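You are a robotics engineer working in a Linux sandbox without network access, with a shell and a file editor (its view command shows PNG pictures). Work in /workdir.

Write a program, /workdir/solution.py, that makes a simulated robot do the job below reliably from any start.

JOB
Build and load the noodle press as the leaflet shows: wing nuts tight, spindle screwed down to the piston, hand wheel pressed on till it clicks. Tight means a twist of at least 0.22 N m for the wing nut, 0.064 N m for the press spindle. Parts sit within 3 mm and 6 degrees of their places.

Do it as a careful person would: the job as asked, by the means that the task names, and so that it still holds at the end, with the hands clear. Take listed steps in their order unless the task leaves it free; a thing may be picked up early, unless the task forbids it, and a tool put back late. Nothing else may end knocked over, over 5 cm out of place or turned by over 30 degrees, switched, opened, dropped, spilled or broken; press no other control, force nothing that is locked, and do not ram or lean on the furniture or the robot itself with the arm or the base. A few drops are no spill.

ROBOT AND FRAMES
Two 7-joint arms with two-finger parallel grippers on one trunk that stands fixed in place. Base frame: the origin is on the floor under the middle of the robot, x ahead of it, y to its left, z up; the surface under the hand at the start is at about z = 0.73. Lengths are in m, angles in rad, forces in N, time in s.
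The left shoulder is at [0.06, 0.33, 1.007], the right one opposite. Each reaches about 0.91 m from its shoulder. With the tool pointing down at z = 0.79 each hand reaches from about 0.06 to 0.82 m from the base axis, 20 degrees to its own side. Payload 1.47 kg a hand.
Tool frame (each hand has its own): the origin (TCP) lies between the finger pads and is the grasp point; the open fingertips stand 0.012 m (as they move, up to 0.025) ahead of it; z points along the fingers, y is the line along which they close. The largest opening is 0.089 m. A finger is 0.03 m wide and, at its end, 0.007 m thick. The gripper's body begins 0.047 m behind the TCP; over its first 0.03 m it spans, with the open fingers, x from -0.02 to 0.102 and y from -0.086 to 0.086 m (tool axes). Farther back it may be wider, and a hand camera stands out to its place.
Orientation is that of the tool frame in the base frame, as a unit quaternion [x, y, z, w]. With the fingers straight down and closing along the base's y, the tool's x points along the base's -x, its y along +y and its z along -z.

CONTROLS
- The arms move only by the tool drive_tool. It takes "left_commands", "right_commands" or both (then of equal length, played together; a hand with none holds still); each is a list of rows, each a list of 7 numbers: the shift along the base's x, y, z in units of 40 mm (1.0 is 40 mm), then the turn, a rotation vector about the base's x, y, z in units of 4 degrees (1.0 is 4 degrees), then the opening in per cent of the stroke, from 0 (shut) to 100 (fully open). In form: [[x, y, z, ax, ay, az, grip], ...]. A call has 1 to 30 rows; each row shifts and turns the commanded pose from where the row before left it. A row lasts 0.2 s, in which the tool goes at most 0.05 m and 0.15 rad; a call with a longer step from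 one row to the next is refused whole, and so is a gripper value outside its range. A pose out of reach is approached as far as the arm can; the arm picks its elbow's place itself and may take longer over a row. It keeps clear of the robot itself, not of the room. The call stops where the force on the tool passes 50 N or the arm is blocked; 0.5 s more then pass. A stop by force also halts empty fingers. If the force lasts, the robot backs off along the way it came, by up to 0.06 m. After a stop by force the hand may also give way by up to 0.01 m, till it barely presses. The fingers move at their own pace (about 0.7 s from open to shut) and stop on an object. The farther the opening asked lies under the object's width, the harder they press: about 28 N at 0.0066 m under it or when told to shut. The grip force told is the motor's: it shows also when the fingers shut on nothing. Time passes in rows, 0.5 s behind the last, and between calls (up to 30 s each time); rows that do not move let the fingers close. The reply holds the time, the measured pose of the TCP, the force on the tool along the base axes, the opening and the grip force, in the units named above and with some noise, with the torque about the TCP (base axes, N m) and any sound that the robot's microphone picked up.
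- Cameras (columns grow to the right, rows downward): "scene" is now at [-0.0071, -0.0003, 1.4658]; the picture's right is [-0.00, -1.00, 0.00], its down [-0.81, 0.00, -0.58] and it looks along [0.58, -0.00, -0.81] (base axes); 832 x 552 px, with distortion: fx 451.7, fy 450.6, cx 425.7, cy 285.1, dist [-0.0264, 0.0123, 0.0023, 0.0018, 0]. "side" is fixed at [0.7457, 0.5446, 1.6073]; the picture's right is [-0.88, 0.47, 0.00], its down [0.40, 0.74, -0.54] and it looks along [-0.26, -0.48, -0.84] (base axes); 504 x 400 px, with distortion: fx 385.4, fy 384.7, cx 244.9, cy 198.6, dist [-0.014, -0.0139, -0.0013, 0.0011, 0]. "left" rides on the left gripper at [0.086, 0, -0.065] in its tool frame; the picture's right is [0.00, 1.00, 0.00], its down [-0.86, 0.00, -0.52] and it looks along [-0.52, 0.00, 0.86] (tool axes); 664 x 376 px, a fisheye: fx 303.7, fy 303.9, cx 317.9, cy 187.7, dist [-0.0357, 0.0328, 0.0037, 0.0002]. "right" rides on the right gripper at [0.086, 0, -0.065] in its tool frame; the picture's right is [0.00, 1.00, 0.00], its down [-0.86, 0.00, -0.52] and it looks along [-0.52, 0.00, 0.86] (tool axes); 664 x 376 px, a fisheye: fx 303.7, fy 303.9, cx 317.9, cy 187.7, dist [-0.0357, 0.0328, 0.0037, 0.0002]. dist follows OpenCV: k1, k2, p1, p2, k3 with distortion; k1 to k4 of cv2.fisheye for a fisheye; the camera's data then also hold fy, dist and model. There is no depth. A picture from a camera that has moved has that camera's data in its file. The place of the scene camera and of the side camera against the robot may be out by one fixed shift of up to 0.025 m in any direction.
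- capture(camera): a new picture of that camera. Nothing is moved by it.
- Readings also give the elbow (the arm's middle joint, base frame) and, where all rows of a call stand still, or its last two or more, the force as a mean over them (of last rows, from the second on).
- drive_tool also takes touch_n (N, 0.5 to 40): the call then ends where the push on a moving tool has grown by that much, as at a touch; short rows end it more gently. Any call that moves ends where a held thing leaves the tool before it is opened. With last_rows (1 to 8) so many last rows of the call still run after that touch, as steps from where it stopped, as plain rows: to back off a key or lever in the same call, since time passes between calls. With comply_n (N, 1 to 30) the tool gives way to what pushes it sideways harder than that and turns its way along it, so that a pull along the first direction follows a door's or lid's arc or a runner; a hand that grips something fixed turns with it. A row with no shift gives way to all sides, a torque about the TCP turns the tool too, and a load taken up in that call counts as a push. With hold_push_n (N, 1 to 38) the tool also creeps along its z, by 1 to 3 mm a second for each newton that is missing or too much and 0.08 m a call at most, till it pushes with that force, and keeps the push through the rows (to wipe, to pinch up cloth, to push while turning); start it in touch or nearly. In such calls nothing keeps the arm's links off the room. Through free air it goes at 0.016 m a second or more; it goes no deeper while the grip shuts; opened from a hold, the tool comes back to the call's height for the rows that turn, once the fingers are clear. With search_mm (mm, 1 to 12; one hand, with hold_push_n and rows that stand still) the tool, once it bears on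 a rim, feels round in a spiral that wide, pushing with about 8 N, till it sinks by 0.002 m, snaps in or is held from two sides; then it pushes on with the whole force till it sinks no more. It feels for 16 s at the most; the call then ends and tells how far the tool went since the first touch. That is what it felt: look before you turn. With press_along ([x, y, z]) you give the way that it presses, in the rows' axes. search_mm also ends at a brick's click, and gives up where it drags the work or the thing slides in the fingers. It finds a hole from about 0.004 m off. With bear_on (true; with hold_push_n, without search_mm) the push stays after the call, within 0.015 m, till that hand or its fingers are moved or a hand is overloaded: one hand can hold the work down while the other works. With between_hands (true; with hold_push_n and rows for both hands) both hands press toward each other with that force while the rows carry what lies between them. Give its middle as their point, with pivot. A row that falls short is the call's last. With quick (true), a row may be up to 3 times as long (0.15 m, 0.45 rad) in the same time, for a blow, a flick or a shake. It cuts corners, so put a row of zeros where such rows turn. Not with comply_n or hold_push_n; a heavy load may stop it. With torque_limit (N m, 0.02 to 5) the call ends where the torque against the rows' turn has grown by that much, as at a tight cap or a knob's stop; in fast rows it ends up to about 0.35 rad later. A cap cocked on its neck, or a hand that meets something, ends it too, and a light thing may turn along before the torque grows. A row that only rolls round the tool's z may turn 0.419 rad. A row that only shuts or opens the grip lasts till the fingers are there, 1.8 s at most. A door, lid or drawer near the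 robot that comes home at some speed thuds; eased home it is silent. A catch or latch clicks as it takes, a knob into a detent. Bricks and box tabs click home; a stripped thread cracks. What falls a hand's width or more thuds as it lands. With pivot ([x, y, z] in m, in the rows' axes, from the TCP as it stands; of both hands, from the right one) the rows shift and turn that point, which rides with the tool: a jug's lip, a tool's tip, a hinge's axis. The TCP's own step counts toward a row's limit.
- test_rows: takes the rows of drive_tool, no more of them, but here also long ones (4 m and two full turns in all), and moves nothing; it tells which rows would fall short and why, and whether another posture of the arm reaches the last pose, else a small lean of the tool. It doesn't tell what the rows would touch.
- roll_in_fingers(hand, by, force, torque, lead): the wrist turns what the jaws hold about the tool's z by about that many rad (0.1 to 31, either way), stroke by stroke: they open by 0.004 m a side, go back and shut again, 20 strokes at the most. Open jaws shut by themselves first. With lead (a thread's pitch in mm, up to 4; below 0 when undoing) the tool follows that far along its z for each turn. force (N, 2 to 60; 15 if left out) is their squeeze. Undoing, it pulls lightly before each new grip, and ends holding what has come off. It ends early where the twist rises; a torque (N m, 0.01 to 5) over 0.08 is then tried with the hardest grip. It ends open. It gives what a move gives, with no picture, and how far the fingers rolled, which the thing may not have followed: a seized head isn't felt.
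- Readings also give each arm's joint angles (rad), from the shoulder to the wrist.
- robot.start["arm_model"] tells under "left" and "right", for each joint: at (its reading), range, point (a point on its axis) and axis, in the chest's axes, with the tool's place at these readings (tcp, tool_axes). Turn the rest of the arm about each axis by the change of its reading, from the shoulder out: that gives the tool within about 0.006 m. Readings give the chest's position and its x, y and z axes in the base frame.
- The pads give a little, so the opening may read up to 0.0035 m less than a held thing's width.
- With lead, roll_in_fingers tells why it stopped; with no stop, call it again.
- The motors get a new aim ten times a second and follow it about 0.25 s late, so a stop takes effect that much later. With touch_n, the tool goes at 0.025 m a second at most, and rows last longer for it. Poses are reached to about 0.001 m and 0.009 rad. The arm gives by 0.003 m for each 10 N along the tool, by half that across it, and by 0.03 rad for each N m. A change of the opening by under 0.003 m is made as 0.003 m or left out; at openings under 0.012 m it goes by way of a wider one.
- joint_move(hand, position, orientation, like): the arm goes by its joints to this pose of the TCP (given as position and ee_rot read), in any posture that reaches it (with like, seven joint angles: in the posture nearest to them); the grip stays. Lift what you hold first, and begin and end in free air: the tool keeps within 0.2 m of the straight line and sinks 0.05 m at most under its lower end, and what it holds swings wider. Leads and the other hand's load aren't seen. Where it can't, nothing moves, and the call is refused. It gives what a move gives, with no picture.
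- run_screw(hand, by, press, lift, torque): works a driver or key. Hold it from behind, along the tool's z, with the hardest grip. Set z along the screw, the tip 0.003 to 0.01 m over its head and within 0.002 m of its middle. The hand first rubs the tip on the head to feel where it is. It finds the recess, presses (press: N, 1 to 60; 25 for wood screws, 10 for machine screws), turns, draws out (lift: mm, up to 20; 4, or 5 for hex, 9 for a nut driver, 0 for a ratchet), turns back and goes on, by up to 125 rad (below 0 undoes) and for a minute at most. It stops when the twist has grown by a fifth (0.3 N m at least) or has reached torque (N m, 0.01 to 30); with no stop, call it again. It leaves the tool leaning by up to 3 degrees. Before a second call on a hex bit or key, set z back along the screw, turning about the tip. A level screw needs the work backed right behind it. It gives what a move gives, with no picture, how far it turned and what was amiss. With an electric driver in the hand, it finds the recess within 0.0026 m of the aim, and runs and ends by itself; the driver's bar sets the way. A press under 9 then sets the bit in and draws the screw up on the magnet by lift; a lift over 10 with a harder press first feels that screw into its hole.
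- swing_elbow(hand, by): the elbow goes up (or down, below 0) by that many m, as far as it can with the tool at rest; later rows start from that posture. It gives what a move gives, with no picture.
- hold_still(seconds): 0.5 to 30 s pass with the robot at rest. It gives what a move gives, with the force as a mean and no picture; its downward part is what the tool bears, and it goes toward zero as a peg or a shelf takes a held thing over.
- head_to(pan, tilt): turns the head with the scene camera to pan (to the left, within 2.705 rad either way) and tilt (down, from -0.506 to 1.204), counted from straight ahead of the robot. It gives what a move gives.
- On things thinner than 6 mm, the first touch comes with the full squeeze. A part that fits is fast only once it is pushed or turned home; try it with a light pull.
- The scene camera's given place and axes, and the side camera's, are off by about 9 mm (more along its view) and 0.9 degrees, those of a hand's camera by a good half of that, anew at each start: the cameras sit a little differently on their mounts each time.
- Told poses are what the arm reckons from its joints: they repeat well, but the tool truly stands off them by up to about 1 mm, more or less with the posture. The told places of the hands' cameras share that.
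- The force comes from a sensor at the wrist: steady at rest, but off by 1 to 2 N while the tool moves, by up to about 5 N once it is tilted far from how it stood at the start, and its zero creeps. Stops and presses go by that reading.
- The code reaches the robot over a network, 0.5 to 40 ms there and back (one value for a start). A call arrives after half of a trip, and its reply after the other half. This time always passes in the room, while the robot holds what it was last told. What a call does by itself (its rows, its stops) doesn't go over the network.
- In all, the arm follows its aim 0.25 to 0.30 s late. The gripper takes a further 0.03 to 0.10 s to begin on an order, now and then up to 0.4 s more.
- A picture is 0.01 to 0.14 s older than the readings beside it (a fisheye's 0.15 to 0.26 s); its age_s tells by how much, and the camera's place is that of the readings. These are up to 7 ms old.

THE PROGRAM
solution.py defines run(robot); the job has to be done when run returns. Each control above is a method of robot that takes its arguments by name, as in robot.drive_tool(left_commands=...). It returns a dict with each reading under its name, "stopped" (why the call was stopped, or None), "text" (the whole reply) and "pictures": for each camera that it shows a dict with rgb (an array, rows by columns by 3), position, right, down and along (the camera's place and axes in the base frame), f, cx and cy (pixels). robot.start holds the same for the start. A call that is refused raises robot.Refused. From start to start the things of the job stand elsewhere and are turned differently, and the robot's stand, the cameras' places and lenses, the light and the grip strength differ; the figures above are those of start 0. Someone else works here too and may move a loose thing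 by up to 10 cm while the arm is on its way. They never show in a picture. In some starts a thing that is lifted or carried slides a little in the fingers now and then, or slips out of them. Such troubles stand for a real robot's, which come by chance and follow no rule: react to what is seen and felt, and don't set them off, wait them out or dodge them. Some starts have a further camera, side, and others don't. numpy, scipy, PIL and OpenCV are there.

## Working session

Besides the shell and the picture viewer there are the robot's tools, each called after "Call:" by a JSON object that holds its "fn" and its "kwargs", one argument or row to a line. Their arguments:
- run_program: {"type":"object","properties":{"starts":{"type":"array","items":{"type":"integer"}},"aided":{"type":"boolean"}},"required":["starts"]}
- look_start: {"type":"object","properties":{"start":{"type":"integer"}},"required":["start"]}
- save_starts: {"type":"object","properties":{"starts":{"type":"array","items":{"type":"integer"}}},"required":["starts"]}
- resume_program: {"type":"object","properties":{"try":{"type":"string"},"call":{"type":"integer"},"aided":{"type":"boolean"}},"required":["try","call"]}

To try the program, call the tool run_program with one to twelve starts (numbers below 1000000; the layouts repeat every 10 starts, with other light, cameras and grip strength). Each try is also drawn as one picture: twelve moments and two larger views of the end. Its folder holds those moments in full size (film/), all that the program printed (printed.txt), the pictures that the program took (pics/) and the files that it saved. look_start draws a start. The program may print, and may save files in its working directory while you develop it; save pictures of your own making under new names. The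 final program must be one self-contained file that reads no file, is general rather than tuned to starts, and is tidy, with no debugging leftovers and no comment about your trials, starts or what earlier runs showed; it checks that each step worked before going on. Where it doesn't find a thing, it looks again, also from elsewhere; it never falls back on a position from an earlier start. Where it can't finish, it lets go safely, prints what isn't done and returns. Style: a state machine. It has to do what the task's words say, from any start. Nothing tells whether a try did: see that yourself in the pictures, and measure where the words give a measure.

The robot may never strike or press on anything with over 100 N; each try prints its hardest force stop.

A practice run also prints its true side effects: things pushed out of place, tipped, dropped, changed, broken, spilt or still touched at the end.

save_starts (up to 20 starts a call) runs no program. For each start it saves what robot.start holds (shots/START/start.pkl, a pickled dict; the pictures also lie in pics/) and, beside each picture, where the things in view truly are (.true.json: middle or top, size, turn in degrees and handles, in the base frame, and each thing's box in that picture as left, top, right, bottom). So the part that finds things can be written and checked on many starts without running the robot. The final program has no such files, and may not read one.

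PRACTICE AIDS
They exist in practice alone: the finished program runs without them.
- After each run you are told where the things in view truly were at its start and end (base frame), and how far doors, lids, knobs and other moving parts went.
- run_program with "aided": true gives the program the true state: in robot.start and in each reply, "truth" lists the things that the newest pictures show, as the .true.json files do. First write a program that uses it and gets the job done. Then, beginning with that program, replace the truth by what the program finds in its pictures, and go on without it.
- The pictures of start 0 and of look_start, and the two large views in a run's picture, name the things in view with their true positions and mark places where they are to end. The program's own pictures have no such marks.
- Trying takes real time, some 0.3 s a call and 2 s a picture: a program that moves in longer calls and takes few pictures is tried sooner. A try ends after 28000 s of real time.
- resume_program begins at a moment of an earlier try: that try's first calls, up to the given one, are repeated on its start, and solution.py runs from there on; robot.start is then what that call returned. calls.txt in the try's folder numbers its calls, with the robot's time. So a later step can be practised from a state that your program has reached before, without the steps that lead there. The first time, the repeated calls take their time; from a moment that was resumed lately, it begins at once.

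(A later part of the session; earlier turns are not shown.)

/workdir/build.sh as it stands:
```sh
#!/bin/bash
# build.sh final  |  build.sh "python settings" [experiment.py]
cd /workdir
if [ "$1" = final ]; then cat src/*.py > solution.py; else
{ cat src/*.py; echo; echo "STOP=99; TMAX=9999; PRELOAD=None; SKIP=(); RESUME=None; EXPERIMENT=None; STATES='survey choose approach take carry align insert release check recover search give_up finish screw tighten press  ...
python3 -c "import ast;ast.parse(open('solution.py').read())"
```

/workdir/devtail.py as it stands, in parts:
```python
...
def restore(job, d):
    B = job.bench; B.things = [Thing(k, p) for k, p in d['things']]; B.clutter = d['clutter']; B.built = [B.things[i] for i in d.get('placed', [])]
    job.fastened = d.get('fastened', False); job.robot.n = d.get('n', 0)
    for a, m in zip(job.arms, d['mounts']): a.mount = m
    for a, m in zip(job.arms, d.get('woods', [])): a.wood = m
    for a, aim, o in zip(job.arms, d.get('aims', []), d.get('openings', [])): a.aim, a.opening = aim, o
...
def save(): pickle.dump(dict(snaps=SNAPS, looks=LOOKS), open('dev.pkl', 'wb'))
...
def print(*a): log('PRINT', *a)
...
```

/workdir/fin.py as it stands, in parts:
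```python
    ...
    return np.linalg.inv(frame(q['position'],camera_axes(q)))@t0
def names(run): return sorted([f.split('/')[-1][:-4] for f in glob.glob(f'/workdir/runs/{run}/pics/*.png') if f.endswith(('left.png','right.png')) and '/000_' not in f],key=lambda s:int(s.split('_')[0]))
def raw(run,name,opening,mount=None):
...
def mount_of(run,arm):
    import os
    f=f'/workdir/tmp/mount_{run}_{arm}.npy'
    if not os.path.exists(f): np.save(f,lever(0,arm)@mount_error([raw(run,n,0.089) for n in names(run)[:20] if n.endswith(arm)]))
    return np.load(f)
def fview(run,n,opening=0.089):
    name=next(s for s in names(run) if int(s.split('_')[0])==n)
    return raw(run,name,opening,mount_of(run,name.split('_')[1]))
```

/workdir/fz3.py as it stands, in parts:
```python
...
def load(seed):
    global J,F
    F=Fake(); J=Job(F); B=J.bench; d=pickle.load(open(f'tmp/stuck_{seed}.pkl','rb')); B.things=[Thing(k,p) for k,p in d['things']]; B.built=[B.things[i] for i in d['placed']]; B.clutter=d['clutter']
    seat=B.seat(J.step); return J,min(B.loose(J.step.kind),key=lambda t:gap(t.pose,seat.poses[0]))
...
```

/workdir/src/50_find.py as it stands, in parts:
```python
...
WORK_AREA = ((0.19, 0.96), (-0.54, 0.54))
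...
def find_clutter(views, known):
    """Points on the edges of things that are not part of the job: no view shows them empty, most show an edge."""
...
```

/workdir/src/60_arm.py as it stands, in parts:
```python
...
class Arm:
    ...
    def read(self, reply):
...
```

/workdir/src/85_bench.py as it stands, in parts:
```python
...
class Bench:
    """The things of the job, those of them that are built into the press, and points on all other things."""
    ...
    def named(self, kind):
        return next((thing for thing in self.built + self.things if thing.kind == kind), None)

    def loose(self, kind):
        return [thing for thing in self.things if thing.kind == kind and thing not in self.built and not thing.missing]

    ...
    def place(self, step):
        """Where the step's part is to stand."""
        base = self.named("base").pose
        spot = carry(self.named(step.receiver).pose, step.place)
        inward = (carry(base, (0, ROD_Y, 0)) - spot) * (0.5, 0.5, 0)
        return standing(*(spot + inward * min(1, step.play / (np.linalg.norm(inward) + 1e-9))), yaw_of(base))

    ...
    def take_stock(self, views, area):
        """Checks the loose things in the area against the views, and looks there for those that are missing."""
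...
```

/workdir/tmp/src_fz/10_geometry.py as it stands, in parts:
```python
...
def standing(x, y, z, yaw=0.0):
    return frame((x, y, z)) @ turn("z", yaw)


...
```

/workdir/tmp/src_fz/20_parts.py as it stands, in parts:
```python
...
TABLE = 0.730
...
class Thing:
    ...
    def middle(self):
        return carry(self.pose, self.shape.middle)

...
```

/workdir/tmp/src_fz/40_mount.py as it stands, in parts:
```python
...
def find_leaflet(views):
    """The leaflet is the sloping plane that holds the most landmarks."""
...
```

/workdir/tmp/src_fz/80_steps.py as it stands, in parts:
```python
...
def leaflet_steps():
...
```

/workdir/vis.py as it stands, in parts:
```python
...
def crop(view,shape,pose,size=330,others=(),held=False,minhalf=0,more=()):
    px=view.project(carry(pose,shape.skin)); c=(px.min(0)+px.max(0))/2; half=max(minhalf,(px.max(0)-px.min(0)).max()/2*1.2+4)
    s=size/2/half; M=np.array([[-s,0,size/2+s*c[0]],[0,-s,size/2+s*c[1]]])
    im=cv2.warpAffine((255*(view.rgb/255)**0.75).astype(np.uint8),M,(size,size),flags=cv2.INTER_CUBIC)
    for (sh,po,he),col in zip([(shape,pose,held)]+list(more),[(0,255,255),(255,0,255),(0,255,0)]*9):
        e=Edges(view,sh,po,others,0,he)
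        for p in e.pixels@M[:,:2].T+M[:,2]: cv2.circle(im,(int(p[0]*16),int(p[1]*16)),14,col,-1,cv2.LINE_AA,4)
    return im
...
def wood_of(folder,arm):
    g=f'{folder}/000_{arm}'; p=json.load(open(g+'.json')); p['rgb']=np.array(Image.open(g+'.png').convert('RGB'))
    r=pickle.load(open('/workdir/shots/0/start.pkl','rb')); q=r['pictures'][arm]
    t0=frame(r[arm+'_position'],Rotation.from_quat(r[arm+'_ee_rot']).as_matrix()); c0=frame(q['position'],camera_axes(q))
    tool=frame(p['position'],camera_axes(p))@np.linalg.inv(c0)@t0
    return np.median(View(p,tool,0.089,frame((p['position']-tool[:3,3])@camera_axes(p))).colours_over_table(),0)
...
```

```bash
cd /workdir && export OMP_NUM_THREADS=1 OPENBLAS_NUM_THREADS=1 && cat > /tmp/s84.py <<'EOF'
exec(open('/workdir/fin.py').read())
import os
run='042_start84'
ns=names(run)[:20]; print(ns)
views=[fview(run,int(n.split('_')[0])) for n in ns]
B=Bench(); B.things=[find_leaflet(views)]; B.take_stock(views,WORK_AREA); B.clutter=find_clutter(views,B.things)
steps=leaflet_steps()
for s in steps:
    if s.kind=='bridge': break
    t=B.loose(s.kind)[0]; t.pose=B.place(s); B.built.append(t)
br=B.named('bridge'); br.pose=standing(0.464,0.081,TABLE,-43)
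d=dict(things=[(t.kind,t.pose) for t in B.things],clutter=B.clutter,placed=[B.things.index(t) for t in B.built],mounts=[mount_of(run,a) for a in ('left','right')],woods=[wood_of(f'/workdir/runs/{run}/pics',a) for a in ('left','right')],n=546)
pickle.dump(d,open('/workdir/tmp/snap84.pkl','wb'))
print([(t.kind,t.middle.round(3).tolist()) for t in B.things])
EOF
python3 /tmp/s84.py
cat > x_edge.py <<'EOF'
def EXPERIMENT(job, state):
    restore(job, pickle.load(open('/workdir/tmp/snap84.pkl', 'rb')))
    job.bench.named('bridge').missing = True
    job.run(job.survey)
EOF
grep -n "RESUME" devtail.py | cut -c1-120
```

```text
['006_left', '009_left', '011_left', '013_left', '016_left', '018_left', '021_left', '023_left', '026_left', '028_left', '035_right', '037_right', '040_right', '042_right', '045_right', '047_right', '050_right', '052_right', '055_right', '057_right']
[('leaflet', [0.876, -0.022, 0.873]), ('base', [0.463, -0.093, 0.818]), ('stand', [0.72, -0.284, 0.75]), ('yoke', [0.462, -0.106, 0.8]), ('bridge', [0.464, 0.081, 0.74]), ('bowl', [0.463, -0.106, 0.758]), ('sieve', [0.463, -0.106, 0.768]), ('brass die', [0.463, -0.106, 0.806]), ('copper die', [0.552, -0.064, 0.756]), ('black die', [0.375, -0.059, 0.756]), ('wheel', [0.598, -0.368, 0.737]), ('seal', [0.463, -0.106, 0.808]), ('barrel', [0.463, -0.106, 0.835]), ('long pillar', [0.557, -0.109, 0.841]), ('long pillar', [0.368, -0.104, 0.841]), ('short pillar', [0.557, -0.109, 0.769]), ('short pillar', [0.368, -0.104, 0.769]), ('piston', [0.462, -0.106, 0.858]), ('dough', [0.462, -0.106, 0.822]), ('wing nut', [0.378, -0.218, 0.741]), ('wing nut', [0.572, -0.202, 0.741]), ('spindle', [0.83, -0.267, 0.741])]
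14:    def __init__(s, r, n=0): s.r = r; s.n = n; s.start = dict(r.start, pictures=pickle.load(open('/workdir/shots/0/st
105:        if RESUME:
106:            ds = [d for f in RESUME for d in pickle.load(open(f'/workdir/runs/{f}/dev.pkl', 'rb'))['snaps']]
```

```bash
cd /workdir && sed -i '105s/if RESUME:/if isinstance(RESUME, list):/' devtail.py && ./build.sh "STOP=15; TMAX=500; RESUME=True" x_edge.py
```

```text
(no output)
```

Call:
{"fn": "resume_program", "kwargs": {
  "try": "042_start84",
  "call": 546
}}

```text
start 84: the program ran to its end; ended at 1235 s after 91 calls; force stops 0; side effects: none; picture: runs/043_start84/film.png
truly, at the start (base frame, m): noodle press base middle [0.463, -0.094, 0.818], turned 178.0 degrees; noodle bowl middle [0.393, 0.25, 0.744], turned 4.0 degrees; bamboo sieve middle [0.59, 0.108, 0.749], turned 97.0 degrees; short pillar middle [0.516, 0.051, 0.755], turned -52.0 degrees; long pillar middle [0.574, 0.331, 0.765], turned -109.0 degrees; short pillar middle [0.723, 0.434, 0.755], turned 152.0 degrees; long pillar middle [0.601, 0.197, 0.765], turned 33.0 degrees; ring yoke middle [0.684, -0.071, 0.736], turned -89.0 degrees; press bridge middle [0.768, -0.02, 0.74], turned -90.0 degrees; brass die middle [0.525, -0.265, 0.742], turned 3.0 degrees; copper die middle [0.384, -0.306, 0.742], turned 78.0 degrees; black die middle [0.466, -0.387, 0.742], turned -120.0 degrees; red seal middle [0.721, -0.245, 0.756], turned -90.0 degrees; brass barrel middle [0.374, 0.104, 0.755], turned -31.0 degrees; rice dough middle [0.83, 0.276, 0.754], turned -128.0 degrees; wooden piston middle [0.626, 0.339, 0.742], turned -13.0 degrees
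truly, at the end (base frame, m): noodle press base middle [0.463, -0.094, 0.818], turned 178.0 degrees; noodle bowl middle [0.462, -0.106, 0.758], turned 64.0 degrees; bamboo sieve middle [0.462, -0.106, 0.767], turned 95.0 degrees; short pillar middle [0.557, -0.11, 0.769], turned -71.0 degrees; long pillar middle [0.368, -0.104, 0.841], turned -169.0 degrees; short pillar middle [0.368, -0.104, 0.769], turned 1.0 degrees; long pillar middle [0.557, -0.109, 0.841], turned -16.0 degrees; ring yoke middle [0.463, -0.107, 0.8], turned 178.0 degrees; press bridge middle [0.462, -0.107, 0.886], turned -2.0 degrees; brass die middle [0.463, -0.108, 0.806], turned 18.0 degrees; copper die middle [0.553, -0.064, 0.756], turned -58.0 degrees; black die middle [0.377, -0.059, 0.756], turned -92.0 degrees; red seal middle [0.462, -0.108, 0.808], turned -163.0 degrees; brass barrel middle [0.462, -0.108, 0.835], turned -63.0 degrees; rice dough middle [0.463, -0.107, 0.822], turned -143.0 degrees; wooden piston middle [0.462, -0.109, 0.858], turned 46.0 degrees
done 15 t 1235.0 cpu 16 MB 244
```

```bash
cd /workdir && grep -a -E "^PRINT|PLAN|TROUBLE|found|^[a-z]+ \[" runs/043_start84/log.txt | cut -c1-260 | head -50
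```

```text
survey [14] bridge #546
  found [('leaflet', '', [0.876, -0.022, 0.873], 0), ('base', '', [0.463, -0.094, 0.818], 0), ('stand', '', [0.721, -0.284, 0.75], 0), ('yoke', '', [0.463, -0.107, 0.8], 0), ('bridge', '', [0.464, 0.081, 0.746], 90), ('bowl', '', [0.463, -0.107, 0.758], 0), ('
choose [14] bridge #590
  PLAN bridge S left cost 3.4 (1.7 0.2 1.4) w 0.032 lean -0/75 tip [ 0. 11. 27.] drop 0.01 | sw15 r-90 s0.390 b0.69 | sw75 r-93 s0.368 b0.97 cpu 6.5
approach [14] bridge #590
take [14] bridge #595
carry [14] bridge #602
align [14] bridge #605
insert [14] bridge #605
release [14] bridge #607
check [14] bridge #609
choose [14] bridge #610
  PLAN bridge F right cost 1.3 (1.2 0.1 0.0) w 0.021 lean -0/-0 tip [34.  0.  3.] drop 0.0 | sw0 r-44 s0.539 b0.86 | sw0 r-29 s0.439 b0.92 cpu 1.4
approach [14] bridge #610
take [14] bridge #615
carry [14] bridge #621
align [14] bridge #626
insert [14] bridge #626
release [14] bridge #633
check [14] bridge #635
choose [14] bridge #636
finish [15] wing nut #636
```

View /workdir/runs/043_start84/film.png

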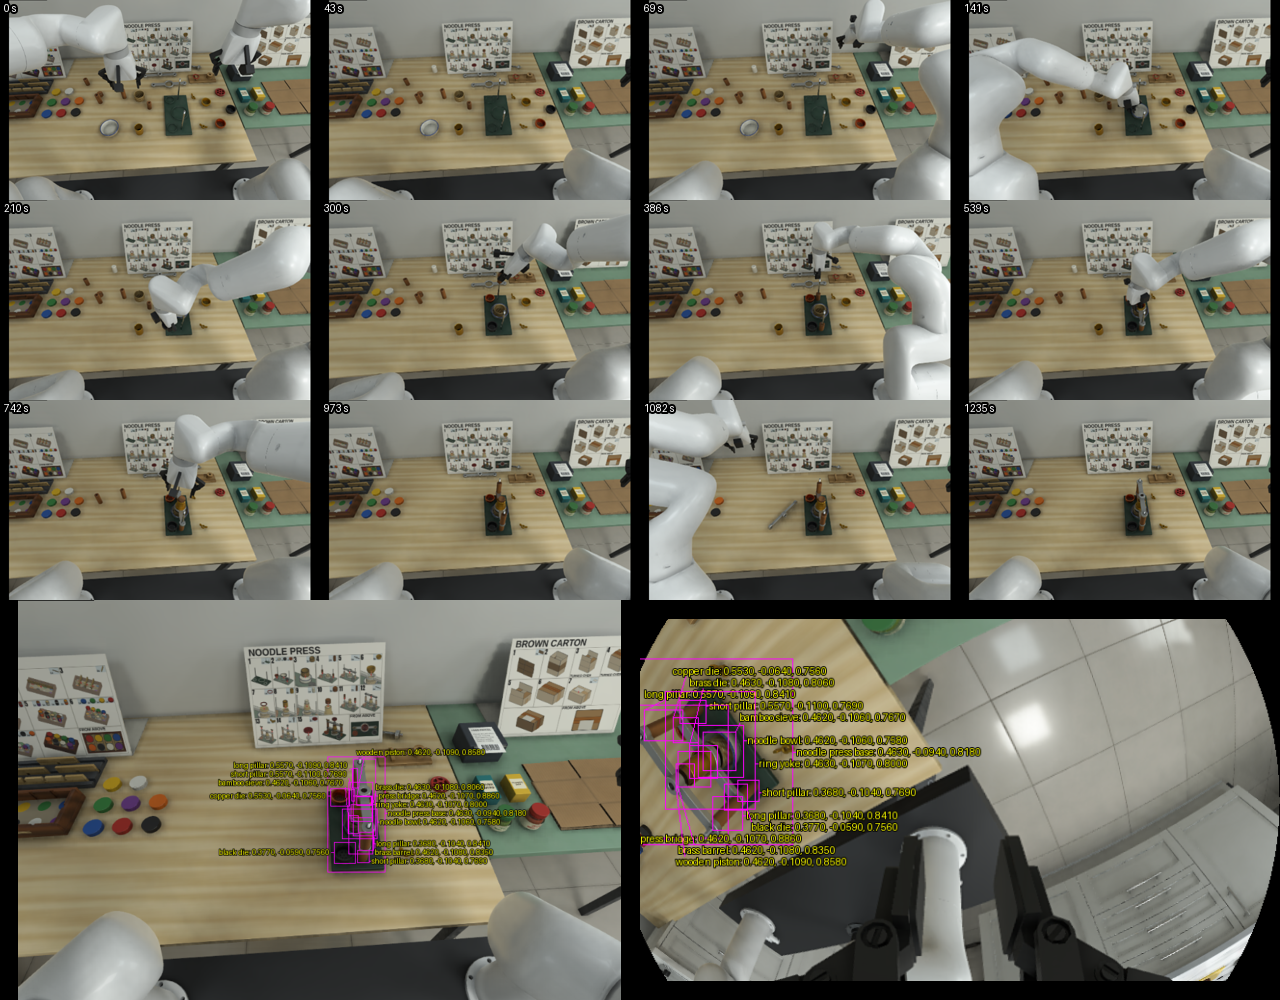

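```bash
cd /workdir && ./build.sh final && cp solution.py tmp/solution_v044.py
```

```text
(no output)
```

Call:
{"fn": "run_program", "kwargs": {
  "starts": [90,91,92,93,94,95,96,97,98,99]
}}

```text
start 90: the program ran to its end; ended at 1447 s after 736 calls; force stops 0; side effects: none; picture: runs/044_start90/film.png
truly, at the start (base frame, m): noodle press base middle [0.456, 0.031, 0.818], turned 1.0 degrees; noodle bowl middle [0.58, 0.177, 0.744], turned -83.0 degrees; bamboo sieve middle [0.555, 0.314, 0.749], turned -61.0 degrees; short pillar middle [0.665, 0.088, 0.755], turned -99.0 degrees; long pillar middle [0.428, 0.248, 0.765], turned -55.0 degrees; short pillar middle [0.765, 0.251, 0.755], turned 142.0 degrees; long pillar middle [0.374, 0.172, 0.765], turned 70.0 degrees; ring yoke middle [0.69, -0.053, 0.736], turned -90.0 degrees; press bridge middle [0.768, -0.02, 0.74], turned -90.0 degrees; brass die middle [0.414, -0.338, 0.742], turned 101.0 degrees; copper die middle [0.55, -0.33, 0.742], turned 149.0 degrees; black die middle [0.597, -0.16, 0.742], turned 90.0 degrees; red seal middle [0.717, -0.232, 0.756], turned -87.0 degrees; brass barrel middle [0.637, 0.324, 0.755], turned 178.0 degrees; rice dough middle [0.904, 0.259, 0.754], turned -66.0 degrees; wooden piston middle [0.728, 0.381, 0.742], turned 96.0 degrees
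truly, at the end (base frame, m): noodle press base middle [0.456, 0.031, 0.818], turned 1.0 degrees; noodle bowl middle [0.458, 0.044, 0.758], turned -68.0 degrees; bamboo sieve middle [0.456, 0.044, 0.767], turned -91.0 degrees; short pillar middle [0.361, 0.043, 0.769], turned -170.0 degrees; long pillar middle [0.551, 0.044, 0.841], turned -68.0 degrees; short pillar middle [0.552, 0.045, 0.769], turned 33.0 degrees; long pillar middle [0.362, 0.043, 0.841], turned 56.0 degrees; ring yoke middle [0.457, 0.044, 0.8], turned 1.0 degrees; press bridge middle [0.456, 0.044, 0.886], turned 0.0 degrees; brass die middle [0.458, 0.044, 0.806], turned 145.0 degrees; copper die middle [0.369, -0.002, 0.756], turned -151.0 degrees; black die middle [0.546, 0.0, 0.756], turned 120.0 degrees; red seal middle [0.458, 0.044, 0.808], turned -58.0 degrees; brass barrel middle [0.458, 0.044, 0.835], turned 139.0 degrees; wooden piston middle [0.457, 0.045, 0.858], turned 73.0 degrees; wing nut middle [0.361, 0.043, 0.898], turned -34.0 degrees
barrel: stopped in row 4 (left hand): the held thing left the tool; the commanded pose is now the measured one

start 91: the program ran to its end; ended at 1516 s after 761 calls; force stops 0; side effects: none; picture: runs/044_start91/film.png
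truly, at the start (base frame, m): noodle press base middle [0.568, -0.02, 0.818], turned -90.0 degrees; noodle bowl middle [0.55, 0.2, 0.744], turned -111.0 degrees; bamboo sieve middle [0.313, 0.135, 0.749], turned -74.0 degrees; short pillar middle [0.393, 0.23, 0.755], turned -13.0 degrees; long pillar middle [0.783, 0.345, 0.765], turned 30.0 degrees; short pillar middle [0.447, 0.07, 0.755], turned 80.0 degrees; long pillar middle [0.725, 0.325, 0.765], turned -58.0 degrees; ring yoke middle [0.691, -0.045, 0.736], turned 98.0 degrees; press bridge middle [0.768, -0.02, 0.74], turned -90.0 degrees; brass die middle [0.425, -0.048, 0.742], turned -71.0 degrees; copper die middle [0.585, -0.307, 0.742], turned -142.0 degrees; black die middle [0.415, -0.155, 0.742], turned -141.0 degrees; red seal middle [0.713, -0.258, 0.756], turned -75.0 degrees; brass barrel middle [0.694, 0.459, 0.755], turned -30.0 degrees; rice dough middle [0.696, 0.115, 0.754], turned 16.0 degrees; wooden piston middle [0.55, 0.334, 0.742], turned 165.0 degrees
truly, at the end (base frame, m): noodle press base middle [0.568, -0.02, 0.818], turned -90.0 degrees; noodle bowl middle [0.581, -0.02, 0.758], turned -24.0 degrees; bamboo sieve middle [0.581, -0.019, 0.767], turned -105.0 degrees; short pillar middle [0.581, -0.115, 0.769], turned -7.0 degrees; long pillar middle [0.58, -0.115, 0.841], turned -7.0 degrees; short pillar middle [0.581, 0.075, 0.769], turned 61.0 degrees; long pillar middle [0.581, 0.075, 0.841], turned -90.0 degrees; ring yoke middle [0.581, -0.02, 0.8], turned -90.0 degrees; press bridge middle [0.58, -0.02, 0.886], turned -90.0 degrees; brass die middle [0.581, -0.021, 0.806], turned -85.0 degrees; copper die middle [0.535, 0.069, 0.756], turned -172.0 degrees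; black die middle [0.535, -0.108, 0.756], turned -51.0 degrees; red seal middle [0.581, -0.022, 0.808], turned 50.0 degrees; brass barrel middle [0.581, -0.02, 0.835], turned -120.0 degrees; rice dough middle [0.581, -0.022, 0.822], turned 3.0 degrees; wooden piston middle [0.581, -0.021, 0.858], turned 63.0 degrees
piston: the part is no longer where it was
bridge: the fingers did not shut on the part

start 92: the program ran to its end; ended at 1356 s after 693 calls; force stops 0; side effects: none; picture: runs/044_start92/film.png
truly, at the start (base frame, m): noodle press base middle [0.56, -0.063, 0.818], turned -88.0 degrees; noodle bowl middle [0.33, 0.102, 0.744], turned -74.0 degrees; bamboo sieve middle [0.44, 0.366, 0.749], turned -87.0 degrees; short pillar middle [0.584, 0.129, 0.755], turned -59.0 degrees; long pillar middle [0.578, 0.208, 0.765], turned -27.0 degrees; short pillar middle [0.866, 0.302, 0.755], turned 169.0 degrees; long pillar middle [0.489, 0.255, 0.765], turned -165.0 degrees; ring yoke middle [0.689, -0.014, 0.736], turned -88.0 degrees; press bridge middle [0.761, 0.036, 0.74], turned -93.0 degrees; brass die middle [0.413, -0.098, 0.742], turned -148.0 degrees; copper die middle [0.485, -0.362, 0.742], turned -24.0 degrees; black die middle [0.564, -0.278, 0.742], turned 16.0 degrees; red seal middle [0.721, -0.245, 0.756], turned -90.0 degrees; brass barrel middle [0.585, 0.325, 0.755], turned -7.0 degrees; rice dough middle [0.627, 0.385, 0.754], turned 40.0 degrees; wooden piston middle [0.737, 0.341, 0.742], turned -125.0 degrees
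truly, at the end (base frame, m): noodle press base middle [0.559, -0.063, 0.818], turned -88.0 degrees; noodle bowl middle [0.573, -0.064, 0.758], turned -178.0 degrees; bamboo sieve middle [0.573, -0.063, 0.767], turned -130.0 degrees; short pillar middle [0.57, 0.032, 0.769], turned 55.0 degrees; long pillar middle [0.569, 0.032, 0.841], turned -38.0 degrees; short pillar middle [0.575, -0.158, 0.769], turned 160.0 degrees; long pillar middle [0.575, -0.158, 0.841], turned -133.0 degrees; ring yoke middle [0.572, -0.063, 0.8], turned 92.0 degrees; press bridge middle [0.572, -0.063, 0.886], turned -88.0 degrees; brass die middle [0.572, -0.064, 0.806], turned -146.0 degrees; copper die middle [0.524, 0.025, 0.756], turned 38.0 degrees; black die middle [0.53, -0.152, 0.756], turned 47.0 degrees; red seal middle [0.572, -0.064, 0.808], turned -146.0 degrees; brass barrel middle [0.572, -0.064, 0.835], turned -65.0 degrees; rice dough middle [0.572, -0.065, 0.822], turned -4.0 degrees; wooden piston middle [0.572, -0.063, 0.858], turned -167.0 degrees

start 93: the program ran to its end; ended at 1652 s after 827 calls; force stops 0; side effects: none; picture: runs/044_start93/film.png
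truly, at the start (base frame, m): noodle press base middle [0.461, 0.093, 0.818], turned 10.0 degrees; noodle bowl middle [0.414, 0.28, 0.744], turned 59.0 degrees; bamboo sieve middle [0.536, 0.267, 0.749], turned -99.0 degrees; short pillar middle [0.744, 0.477, 0.755], turned 32.0 degrees; long pillar middle [0.83, 0.326, 0.765], turned 124.0 degrees; short pillar middle [0.599, 0.312, 0.755], turned 179.0 degrees; long pillar middle [0.78, 0.364, 0.765], turned -146.0 degrees; ring yoke middle [0.7, -0.008, 0.736], turned -90.0 degrees; press bridge middle [0.768, 0.03, 0.74], turned -90.0 degrees; brass die middle [0.59, -0.067, 0.742], turned 89.0 degrees; copper die middle [0.294, -0.195, 0.742], turned -22.0 degrees; black die middle [0.501, -0.066, 0.742], turned 150.0 degrees; red seal middle [0.718, -0.22, 0.756], turned -87.0 degrees; brass barrel middle [0.651, 0.238, 0.755], turned 66.0 degrees; rice dough middle [0.568, 0.441, 0.754], turned 123.0 degrees; wooden piston middle [0.656, 0.338, 0.742], turned 168.0 degrees
truly, at the end (base frame, m): noodle press base middle [0.461, 0.093, 0.818], turned 10.0 degrees; noodle bowl middle [0.46, 0.107, 0.758], turned 10.0 degrees; bamboo sieve middle [0.459, 0.107, 0.767], turned -114.0 degrees; short pillar middle [0.553, 0.123, 0.769], turned -91.0 degrees; long pillar middle [0.553, 0.123, 0.841], turned 119.0 degrees; short pillar middle [0.366, 0.09, 0.769], turned 12.0 degrees; long pillar middle [0.365, 0.089, 0.841], turned 91.0 degrees; ring yoke middle [0.46, 0.106, 0.8], turned -170.0 degrees; press bridge middle [0.459, 0.106, 0.886], turned 10.0 degrees; brass die middle [0.459, 0.105, 0.806], turned 86.0 degrees; copper die middle [0.381, 0.046, 0.756], turned 124.0 degrees; black die middle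 [0.555, 0.077, 0.756], turned -95.0 degrees; red seal middle [0.459, 0.105, 0.808], turned -124.0 degrees; brass barrel middle [0.458, 0.106, 0.835], turned 44.0 degrees; rice dough middle [0.46, 0.106, 0.822], turned 86.0 degrees; wooden piston middle [0.458, 0.106, 0.858], turned 134.0 degrees
yoke: the part is no longer where it was
wing nut: stopped in row 13 (right hand): the held thing left the tool; the commanded pose is now the measured one

start 94: the program ran to its end; ended at 1353 s after 688 calls; force stops 0; side effects: none; picture: runs/044_start94/film.png
truly, at the start (base frame, m): noodle press base middle [0.463, -0.094, 0.818], turned 178.0 degrees; noodle bowl middle [0.393, 0.25, 0.744], turned 4.0 degrees; bamboo sieve middle [0.59, 0.108, 0.749], turned 97.0 degrees; short pillar middle [0.516, 0.051, 0.755], turned -52.0 degrees; long pillar middle [0.574, 0.331, 0.765], turned -109.0 degrees; short pillar middle [0.723, 0.434, 0.755], turned 152.0 degrees; long pillar middle [0.601, 0.197, 0.765], turned 33.0 degrees; ring yoke middle [0.684, -0.071, 0.736], turned -89.0 degrees; press bridge middle [0.768, -0.02, 0.74], turned -90.0 degrees; brass die middle [0.525, -0.265, 0.742], turned 3.0 degrees; copper die middle [0.384, -0.306, 0.742], turned 78.0 degrees; black die middle [0.466, -0.387, 0.742], turned -120.0 degrees; red seal middle [0.721, -0.245, 0.756], turned -90.0 degrees; brass barrel middle [0.374, 0.104, 0.755], turned -31.0 degrees; rice dough middle [0.83, 0.276, 0.754], turned -128.0 degrees; wooden piston middle [0.626, 0.339, 0.742], turned -13.0 degrees
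truly, at the end (base frame, m): noodle press base middle [0.463, -0.094, 0.818], turned 178.0 degrees; noodle bowl middle [0.462, -0.107, 0.758], turned 61.0 degrees; bamboo sieve middle [0.462, -0.107, 0.767], turned 95.0 degrees; short pillar middle [0.557, -0.11, 0.769], turned -71.0 degrees; long pillar middle [0.368, -0.104, 0.841], turned -170.0 degrees; short pillar middle [0.368, -0.104, 0.769], turned 1.0 degrees; long pillar middle [0.558, -0.109, 0.841], turned -17.0 degrees; ring yoke middle [0.463, -0.108, 0.8], turned -2.0 degrees; press bridge middle [0.463, -0.106, 0.886], turned -2.0 degrees; brass die middle [0.463, -0.108, 0.806], turned 19.0 degrees; copper die middle [0.553, -0.065, 0.756], turned -58.0 degrees; black die middle [0.376, -0.059, 0.756], turned -92.0 degrees; red seal middle [0.462, -0.108, 0.808], turned -163.0 degrees; brass barrel middle [0.462, -0.107, 0.835], turned -63.0 degrees; rice dough middle [0.463, -0.108, 0.822], turned -137.0 degrees; wooden piston middle [0.463, -0.107, 0.858], turned -58.0 degrees

start 95: the program ran to its end; ended at 1468 s after 734 calls; force stops 0; side effects: none; picture: runs/044_start95/film.png
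truly, at the start (base frame, m): noodle press base middle [0.438, -0.114, 0.818], turned -6.0 degrees; noodle bowl middle [0.376, 0.27, 0.744], turned -34.0 degrees; bamboo sieve middle [0.516, 0.209, 0.749], turned -165.0 degrees; short pillar middle [0.557, -0.005, 0.755], turned -72.0 degrees; long pillar middle [0.647, 0.262, 0.765], turned 83.0 degrees; short pillar middle [0.573, 0.139, 0.755], turned 83.0 degrees; long pillar middle [0.619, 0.396, 0.765], turned 165.0 degrees; ring yoke middle [0.688, 0.019, 0.736], turned -90.0 degrees; press bridge middle [0.767, 0.022, 0.74], turned -91.0 degrees; brass die middle [0.531, -0.238, 0.742], turned -93.0 degrees; copper die middle [0.507, -0.314, 0.742], turned -90.0 degrees; black die middle [0.622, -0.178, 0.742], turned -10.0 degrees; red seal middle [0.806, -0.195, 0.756], turned -118.0 degrees; brass barrel middle [0.736, 0.462, 0.755], turned -92.0 degrees; rice dough middle [0.764, 0.221, 0.754], turned -92.0 degrees; wooden piston middle [0.569, 0.3, 0.742], turned -116.0 degrees
truly, at the end (base frame, m): noodle press base middle [0.438, -0.114, 0.818], turned -6.0 degrees; noodle bowl middle [0.44, -0.101, 0.758], turned 24.0 degrees; bamboo sieve middle [0.439, -0.1, 0.767], turned 159.0 degrees; short pillar middle [0.345, -0.091, 0.769], turned -117.0 degrees; long pillar middle [0.345, -0.091, 0.841], turned 28.0 degrees; short pillar middle [0.534, -0.111, 0.769], turned -46.0 degrees; long pillar middle [0.535, -0.11, 0.841], turned 115.0 degrees; ring yoke middle [0.44, -0.102, 0.8], turned 174.0 degrees; press bridge middle [0.439, -0.101, 0.886], turned 174.0 degrees; brass die middle [0.44, -0.102, 0.806], turned -86.0 degrees; copper die middle [0.347, -0.137, 0.756], turned 95.0 degrees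; black die middle [0.523, -0.155, 0.756], turned 9.0 degrees; red seal middle [0.44, -0.103, 0.808], turned -81.0 degrees; brass barrel middle [0.44, -0.101, 0.835], turned -173.0 degrees; rice dough middle [0.439, -0.102, 0.822], turned -160.0 degrees; wooden piston middle [0.44, -0.102, 0.858], turned -172.0 degrees
bowl: the part is no longer where it was

start 96: the program ran to its end; ended at 1488 s after 757 calls; force stops 0; side effects: none; picture: runs/044_start96/film.png
truly, at the start (base frame, m): noodle press base middle [0.574, -0.014, 0.818], turned -89.0 degrees; noodle bowl middle [0.543, 0.194, 0.744], turned -99.0 degrees; bamboo sieve middle [0.533, 0.363, 0.749], turned 121.0 degrees; short pillar middle [0.415, 0.07, 0.755], turned -9.0 degrees; long pillar middle [0.805, 0.262, 0.765], turned -155.0 degrees; short pillar middle [0.659, 0.214, 0.755], turned 32.0 degrees; long pillar middle [0.361, 0.121, 0.765], turned 123.0 degrees; ring yoke middle [0.689, -0.029, 0.736], turned -90.0 degrees; press bridge middle [0.768, -0.02, 0.74], turned -90.0 degrees; brass die middle [0.437, -0.353, 0.742], turned 84.0 degrees; copper die middle [0.36, -0.264, 0.742], turned 33.0 degrees; black die middle [0.377, -0.159, 0.742], turned 123.0 degrees; red seal middle [0.732, -0.243, 0.756], turned -101.0 degrees; brass barrel middle [0.634, 0.31, 0.755], turned -114.0 degrees; rice dough middle [0.652, 0.152, 0.754], turned -96.0 degrees; wooden piston middle [0.746, 0.172, 0.742], turned -6.0 degrees
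truly, at the end (base frame, m): noodle press base middle [0.573, -0.015, 0.818], turned -89.0 degrees; noodle bowl middle [0.587, -0.014, 0.758], turned -7.0 degrees; bamboo sieve middle [0.586, -0.014, 0.767], turned 92.0 degrees; short pillar middle [0.588, -0.109, 0.769], turned -133.0 degrees; long pillar middle [0.588, -0.109, 0.841], turned 132.0 degrees; short pillar middle [0.584, 0.08, 0.769], turned 108.0 degrees; long pillar middle [0.585, 0.08, 0.841], turned 124.0 degrees; ring yoke middle [0.587, -0.015, 0.8], turned 91.0 degrees; press bridge middle [0.587, -0.014, 0.886], turned -89.0 degrees; brass die middle [0.586, -0.015, 0.806], turned 115.0 degrees; copper die middle [0.539, 0.074, 0.756], turned 80.0 degrees; black die middle [0.543, -0.103, 0.756], turned -146.0 degrees; red seal middle [0.585, -0.015, 0.808], turned -132.0 degrees; brass barrel middle [0.586, -0.015, 0.835], turned -144.0 degrees; rice dough middle [0.585, -0.015, 0.822], turned -106.0 degrees; wooden piston middle [0.585, -0.015, 0.858], turned -95.0 degrees
piston: the part has swung in the fingers

start 97: the program ran to its end; ended at 1439 s after 736 calls; force stops 0; side effects: none; picture: runs/044_start97/film.png
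truly, at the start (base frame, m): noodle press base middle [0.551, 0.048, 0.818], turned -85.0 degrees; noodle bowl middle [0.445, 0.281, 0.744], turned -176.0 degrees; bamboo sieve middle [0.581, 0.412, 0.749], turned 83.0 degrees; short pillar middle [0.677, 0.478, 0.755], turned -28.0 degrees; long pillar middle [0.413, 0.054, 0.765], turned 80.0 degrees; short pillar middle [0.802, 0.317, 0.755], turned -62.0 degrees; long pillar middle [0.511, 0.411, 0.765], turned -160.0 degrees; ring yoke middle [0.688, 0.058, 0.736], turned -91.0 degrees; press bridge middle [0.763, 0.032, 0.74], turned -91.0 degrees; brass die middle [0.518, -0.262, 0.742], turned 90.0 degrees; copper die middle [0.774, -0.369, 0.742], turned -96.0 degrees; black die middle [0.388, -0.11, 0.742], turned -53.0 degrees; red seal middle [0.726, -0.191, 0.756], turned -93.0 degrees; brass barrel middle [0.679, 0.268, 0.755], turned 56.0 degrees; rice dough middle [0.747, 0.267, 0.754], turned 78.0 degrees; wooden piston middle [0.739, 0.43, 0.742], turned 169.0 degrees
truly, at the end (base frame, m): noodle press base middle [0.551, 0.048, 0.818], turned -85.0 degrees; noodle bowl middle [0.564, 0.05, 0.758], turned -81.0 degrees; bamboo sieve middle [0.563, 0.049, 0.767], turned 46.0 degrees; short pillar middle [0.571, -0.046, 0.769], turned -106.0 degrees; long pillar middle [0.556, 0.144, 0.841], turned 100.0 degrees; short pillar middle [0.556, 0.144, 0.769], turned -116.0 degrees; long pillar middle [0.571, -0.045, 0.841], turned 140.0 degrees; ring yoke middle [0.564, 0.05, 0.8], turned 95.0 degrees; press bridge middle [0.564, 0.049, 0.886], turned -86.0 degrees; brass die middle [0.565, 0.05, 0.806], turned 111.0 degrees; copper die middle [0.512, 0.133, 0.756], turned 30.0 degrees; black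 die middle [0.526, -0.043, 0.756], turned -138.0 degrees; red seal middle [0.565, 0.049, 0.808], turned -68.0 degrees; brass barrel middle [0.564, 0.05, 0.835], turned 30.0 degrees; rice dough middle [0.565, 0.049, 0.822], turned 52.0 degrees; wooden piston middle [0.565, 0.049, 0.858], turned 120.0 degrees

start 98: the program ran to its end; ended at 1438 s after 738 calls; force stops 0; side effects: none; picture: runs/044_start98/film.png
truly, at the start (base frame, m): noodle press base middle [0.519, -0.115, 0.818], turned -90.0 degrees; noodle bowl middle [0.754, 0.315, 0.744], turned -147.0 degrees; bamboo sieve middle [0.607, 0.205, 0.749], turned -129.0 degrees; short pillar middle [0.396, 0.113, 0.755], turned 63.0 degrees; long pillar middle [0.422, -0.017, 0.765], turned -105.0 degrees; short pillar middle [0.73, 0.217, 0.755], turned 41.0 degrees; long pillar middle [0.461, 0.145, 0.765], turned -150.0 degrees; ring yoke middle [0.668, -0.066, 0.736], turned -96.0 degrees; press bridge middle [0.768, -0.12, 0.74], turned -90.0 degrees; brass die middle [0.381, -0.416, 0.742], turned -147.0 degrees; copper die middle [0.624, -0.37, 0.742], turned -111.0 degrees; black die middle [0.38, -0.284, 0.742], turned -61.0 degrees; red seal middle [0.721, -0.345, 0.756], turned -90.0 degrees; brass barrel middle [0.697, 0.141, 0.755], turned -159.0 degrees; rice dough middle [0.575, 0.117, 0.754], turned -26.0 degrees; wooden piston middle [0.333, 0.166, 0.742], turned 52.0 degrees
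truly, at the end (base frame, m): noodle press base middle [0.518, -0.116, 0.818], turned -90.0 degrees; noodle bowl middle [0.532, -0.115, 0.758], turned 137.0 degrees; bamboo sieve middle [0.532, -0.117, 0.767], turned -158.0 degrees; short pillar middle [0.531, -0.021, 0.769], turned -112.0 degrees; long pillar middle [0.531, -0.02, 0.841], turned -110.0 degrees; short pillar middle [0.532, -0.211, 0.769], turned 68.0 degrees; long pillar middle [0.531, -0.21, 0.841], turned -177.0 degrees; ring yoke middle [0.532, -0.115, 0.8], turned -90.0 degrees; press bridge middle [0.532, -0.115, 0.886], turned -90.0 degrees; brass die middle [0.531, -0.116, 0.806], turned 13.0 degrees; copper die middle [0.486, -0.028, 0.756], turned -141.0 degrees; black die middle [0.487, -0.204, 0.756], turned 45.0 degrees; red seal middle [0.531, -0.117, 0.808], turned 46.0 degrees; brass barrel middle [0.531, -0.116, 0.835], turned 171.0 degrees; rice dough middle [0.532, -0.117, 0.822], turned -57.0 degrees; wooden piston middle [0.531, -0.117, 0.858], turned 18.0 degrees
brass die: the part is no longer where it was

start 99: the program ran to its end; ended at 1429 s after 727 calls; force stops 0; side effects: none; picture: runs/044_start99/film.png
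truly, at the start (base frame, m): noodle press base middle [0.568, -0.02, 0.818], turned -90.0 degrees; noodle bowl middle [0.378, 0.286, 0.744], turned 107.0 degrees; bamboo sieve middle [0.779, 0.362, 0.749], turned -104.0 degrees; short pillar middle [0.479, 0.203, 0.755], turned -131.0 degrees; long pillar middle [0.509, 0.315, 0.765], turned 85.0 degrees; short pillar middle [0.609, 0.367, 0.755], turned -19.0 degrees; long pillar middle [0.584, 0.217, 0.765], turned 164.0 degrees; ring yoke middle [0.692, -0.029, 0.736], turned -93.0 degrees; press bridge middle [0.763, -0.023, 0.74], turned -88.0 degrees; brass die middle [0.469, -0.237, 0.742], turned -79.0 degrees; copper die middle [0.383, -0.208, 0.742], turned 80.0 degrees; black die middle [0.408, -0.326, 0.742], turned -164.0 degrees; red seal middle [0.732, -0.232, 0.756], turned -84.0 degrees; brass barrel middle [0.61, 0.283, 0.755], turned -163.0 degrees; rice dough middle [0.7, 0.122, 0.754], turned -136.0 degrees; wooden piston middle [0.4, 0.077, 0.742], turned 6.0 degrees
truly, at the end (base frame, m): noodle press base middle [0.568, -0.02, 0.818], turned -90.0 degrees; noodle bowl middle [0.581, -0.019, 0.758], turned -118.0 degrees; bamboo sieve middle [0.582, -0.019, 0.767], turned -165.0 degrees; short pillar middle [0.581, 0.075, 0.769], turned -171.0 degrees; long pillar middle [0.58, -0.115, 0.841], turned -12.0 degrees; short pillar middle [0.58, -0.115, 0.769], turned 31.0 degrees; long pillar middle [0.58, 0.075, 0.841], turned 150.0 degrees; ring yoke middle [0.581, -0.021, 0.8], turned 90.0 degrees; press bridge middle [0.581, -0.02, 0.886], turned -91.0 degrees; brass die middle [0.58, -0.022, 0.806], turned -55.0 degrees; copper die middle [0.536, 0.069, 0.756], turned 125.0 degrees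; black die middle [0.535, -0.109, 0.756], turned 135.0 degrees; red seal middle [0.58, -0.022, 0.808], turned -131.0 degrees; brass barrel middle [0.58, -0.021, 0.835], turned 137.0 degrees; rice dough middle [0.579, -0.022, 0.822], turned -155.0 degrees; wooden piston middle [0.579, -0.022, 0.858], turned 2.0 degrees
brass die: the part is no longer where it was
```

```bash
cd /workdir && python3 - <<'EOF'
import glob
from PIL import Image, ImageDraw
ims=[]
for k in range(90,100):
    fs=sorted([f for f in glob.glob(f'runs/044_start{k}/pics/*.png')],key=lambda f:int(f.split('/')[-1].split('_')[0]))
    im=Image.open(fs[-1]).convert('RGB').rotate(180)
    w,h=im.size
    im=im.crop((w//2-170,0,w//2+190,h)).resize((396,414),Image.LANCZOS)
    ImageDraw.Draw(im).text((3,3),f'{k} {fs[-1].split("/")[-1]}',fill=(255,0,255))
    ims.append(im)
W=Image.new('RGB',(396*4,414*3))
for i,im in enumerate(ims): W.paste(im,(i%4*396,i//4*414))
W.save('tmp/end44.png')
print(glob.glob('runs/044_start90/film/*'))
EOF
```

```text
['runs/044_start90/film/06_508s.png', 'runs/044_start90/film/03_158s.png', 'runs/044_start90/film/04_223s.png', 'runs/044_start90/film/08_926s.png', 'runs/044_start90/film/07_704s.png', 'runs/044_start90/film/00_0s.png', 'runs/044_start90/film/05_323s.png', 'runs/044_start90/film/10_1273s.png', 'runs/044_start90/film/02_84s.png', 'runs/044_start90/film/11_1447s.png', 'runs/044_start90/film/09_1087s.png', 'runs/044_start90/film/01_43s.png']
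```

View /workdir/tmp/end44.png

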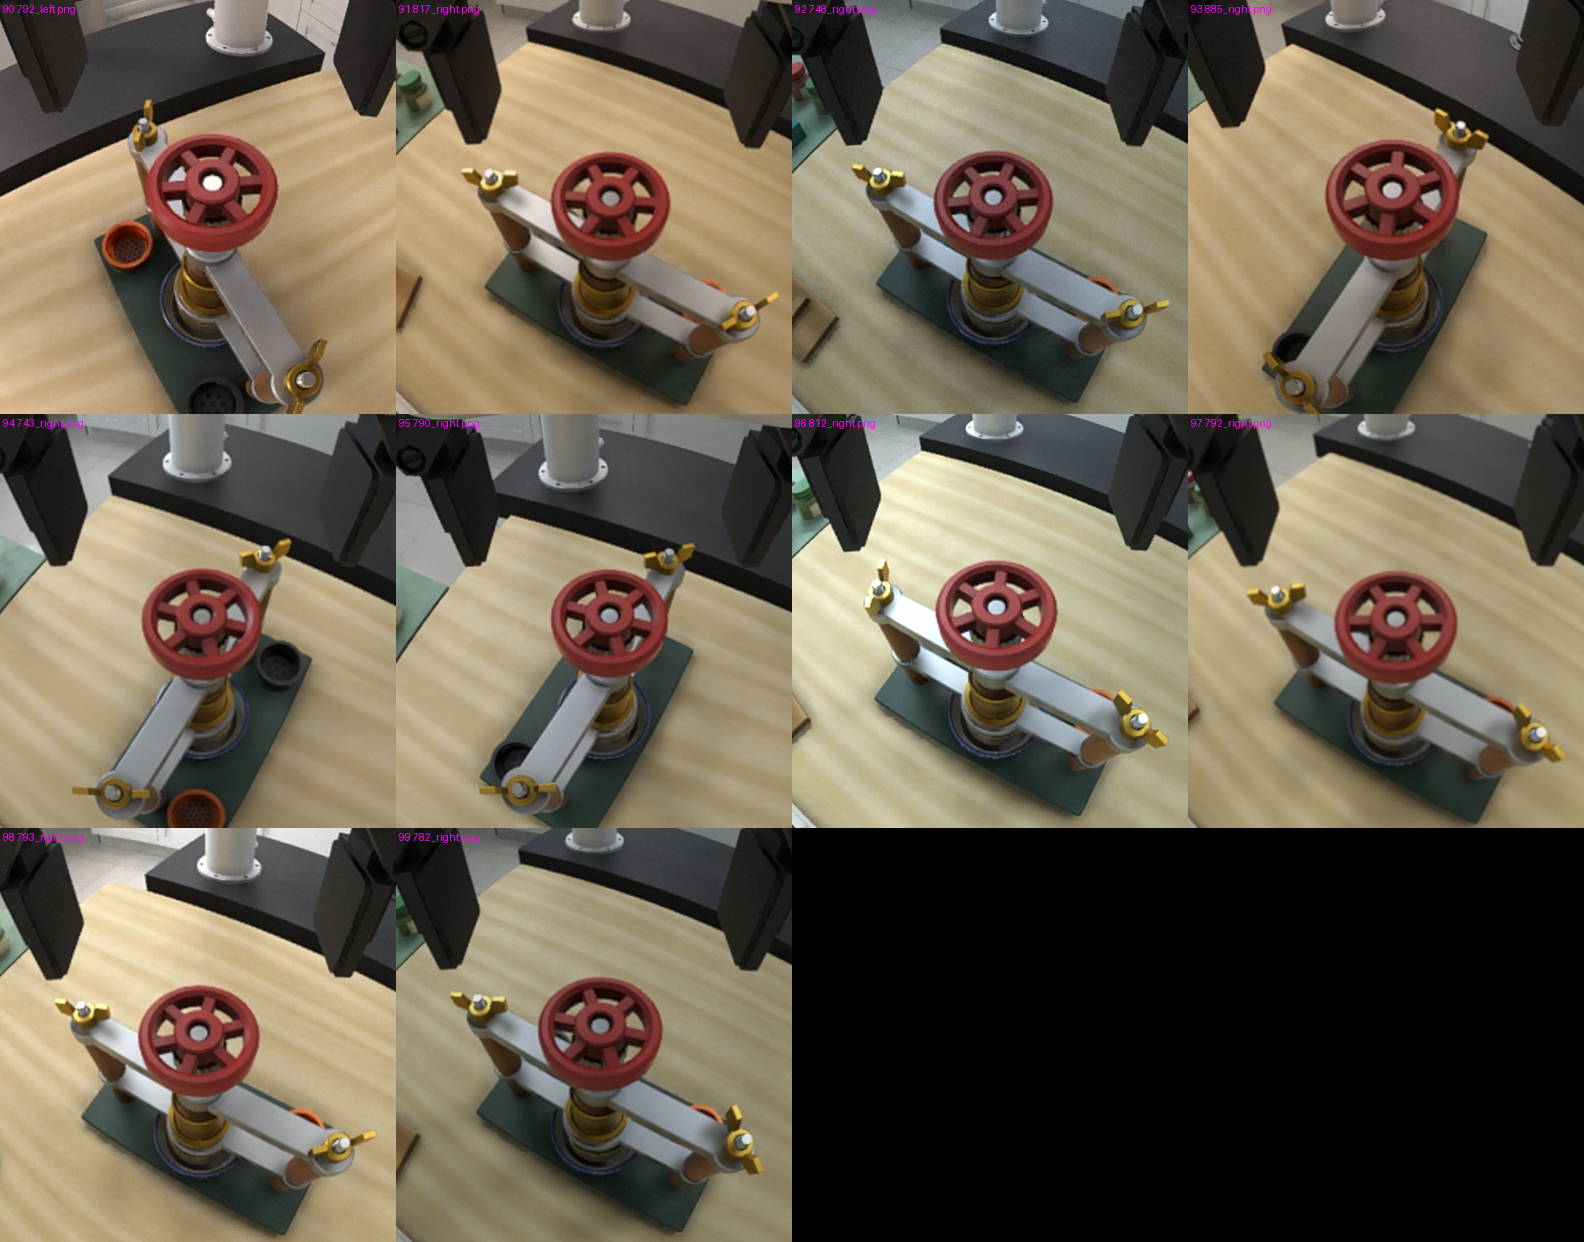

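```bash
cd /workdir && python3 - <<'EOF'
import glob
from PIL import Image, ImageDraw
fs=sorted([f for f in glob.glob(f'runs/044_start90/pics/*.png')],key=lambda f:int(f.split('/')[-1].split('_')[0]))
fs=[f for f in fs if 385<int(f.split('/')[-1].split('_')[0])<480]
print(len(fs))
ims=[]
for f in fs:
    im=Image.open(f).convert('RGB').rotate(180)
    w,h=im.size
    im=im.crop((w//2-130,20,w//2+150,320)).resize((240,257),Image.LANCZOS)
    ImageDraw.Draw(im).text((3,3),f.split("/")[-1],fill=(255,0,255))
    ims.append(im)
W=Image.new('RGB',(240*7,257*((len(ims)+6)//7)))
for i,im in enumerate(ims): W.paste(im,(i%7*240,i//7*257))
W.save('tmp/d90.png')
EOF
```

```text
23
```

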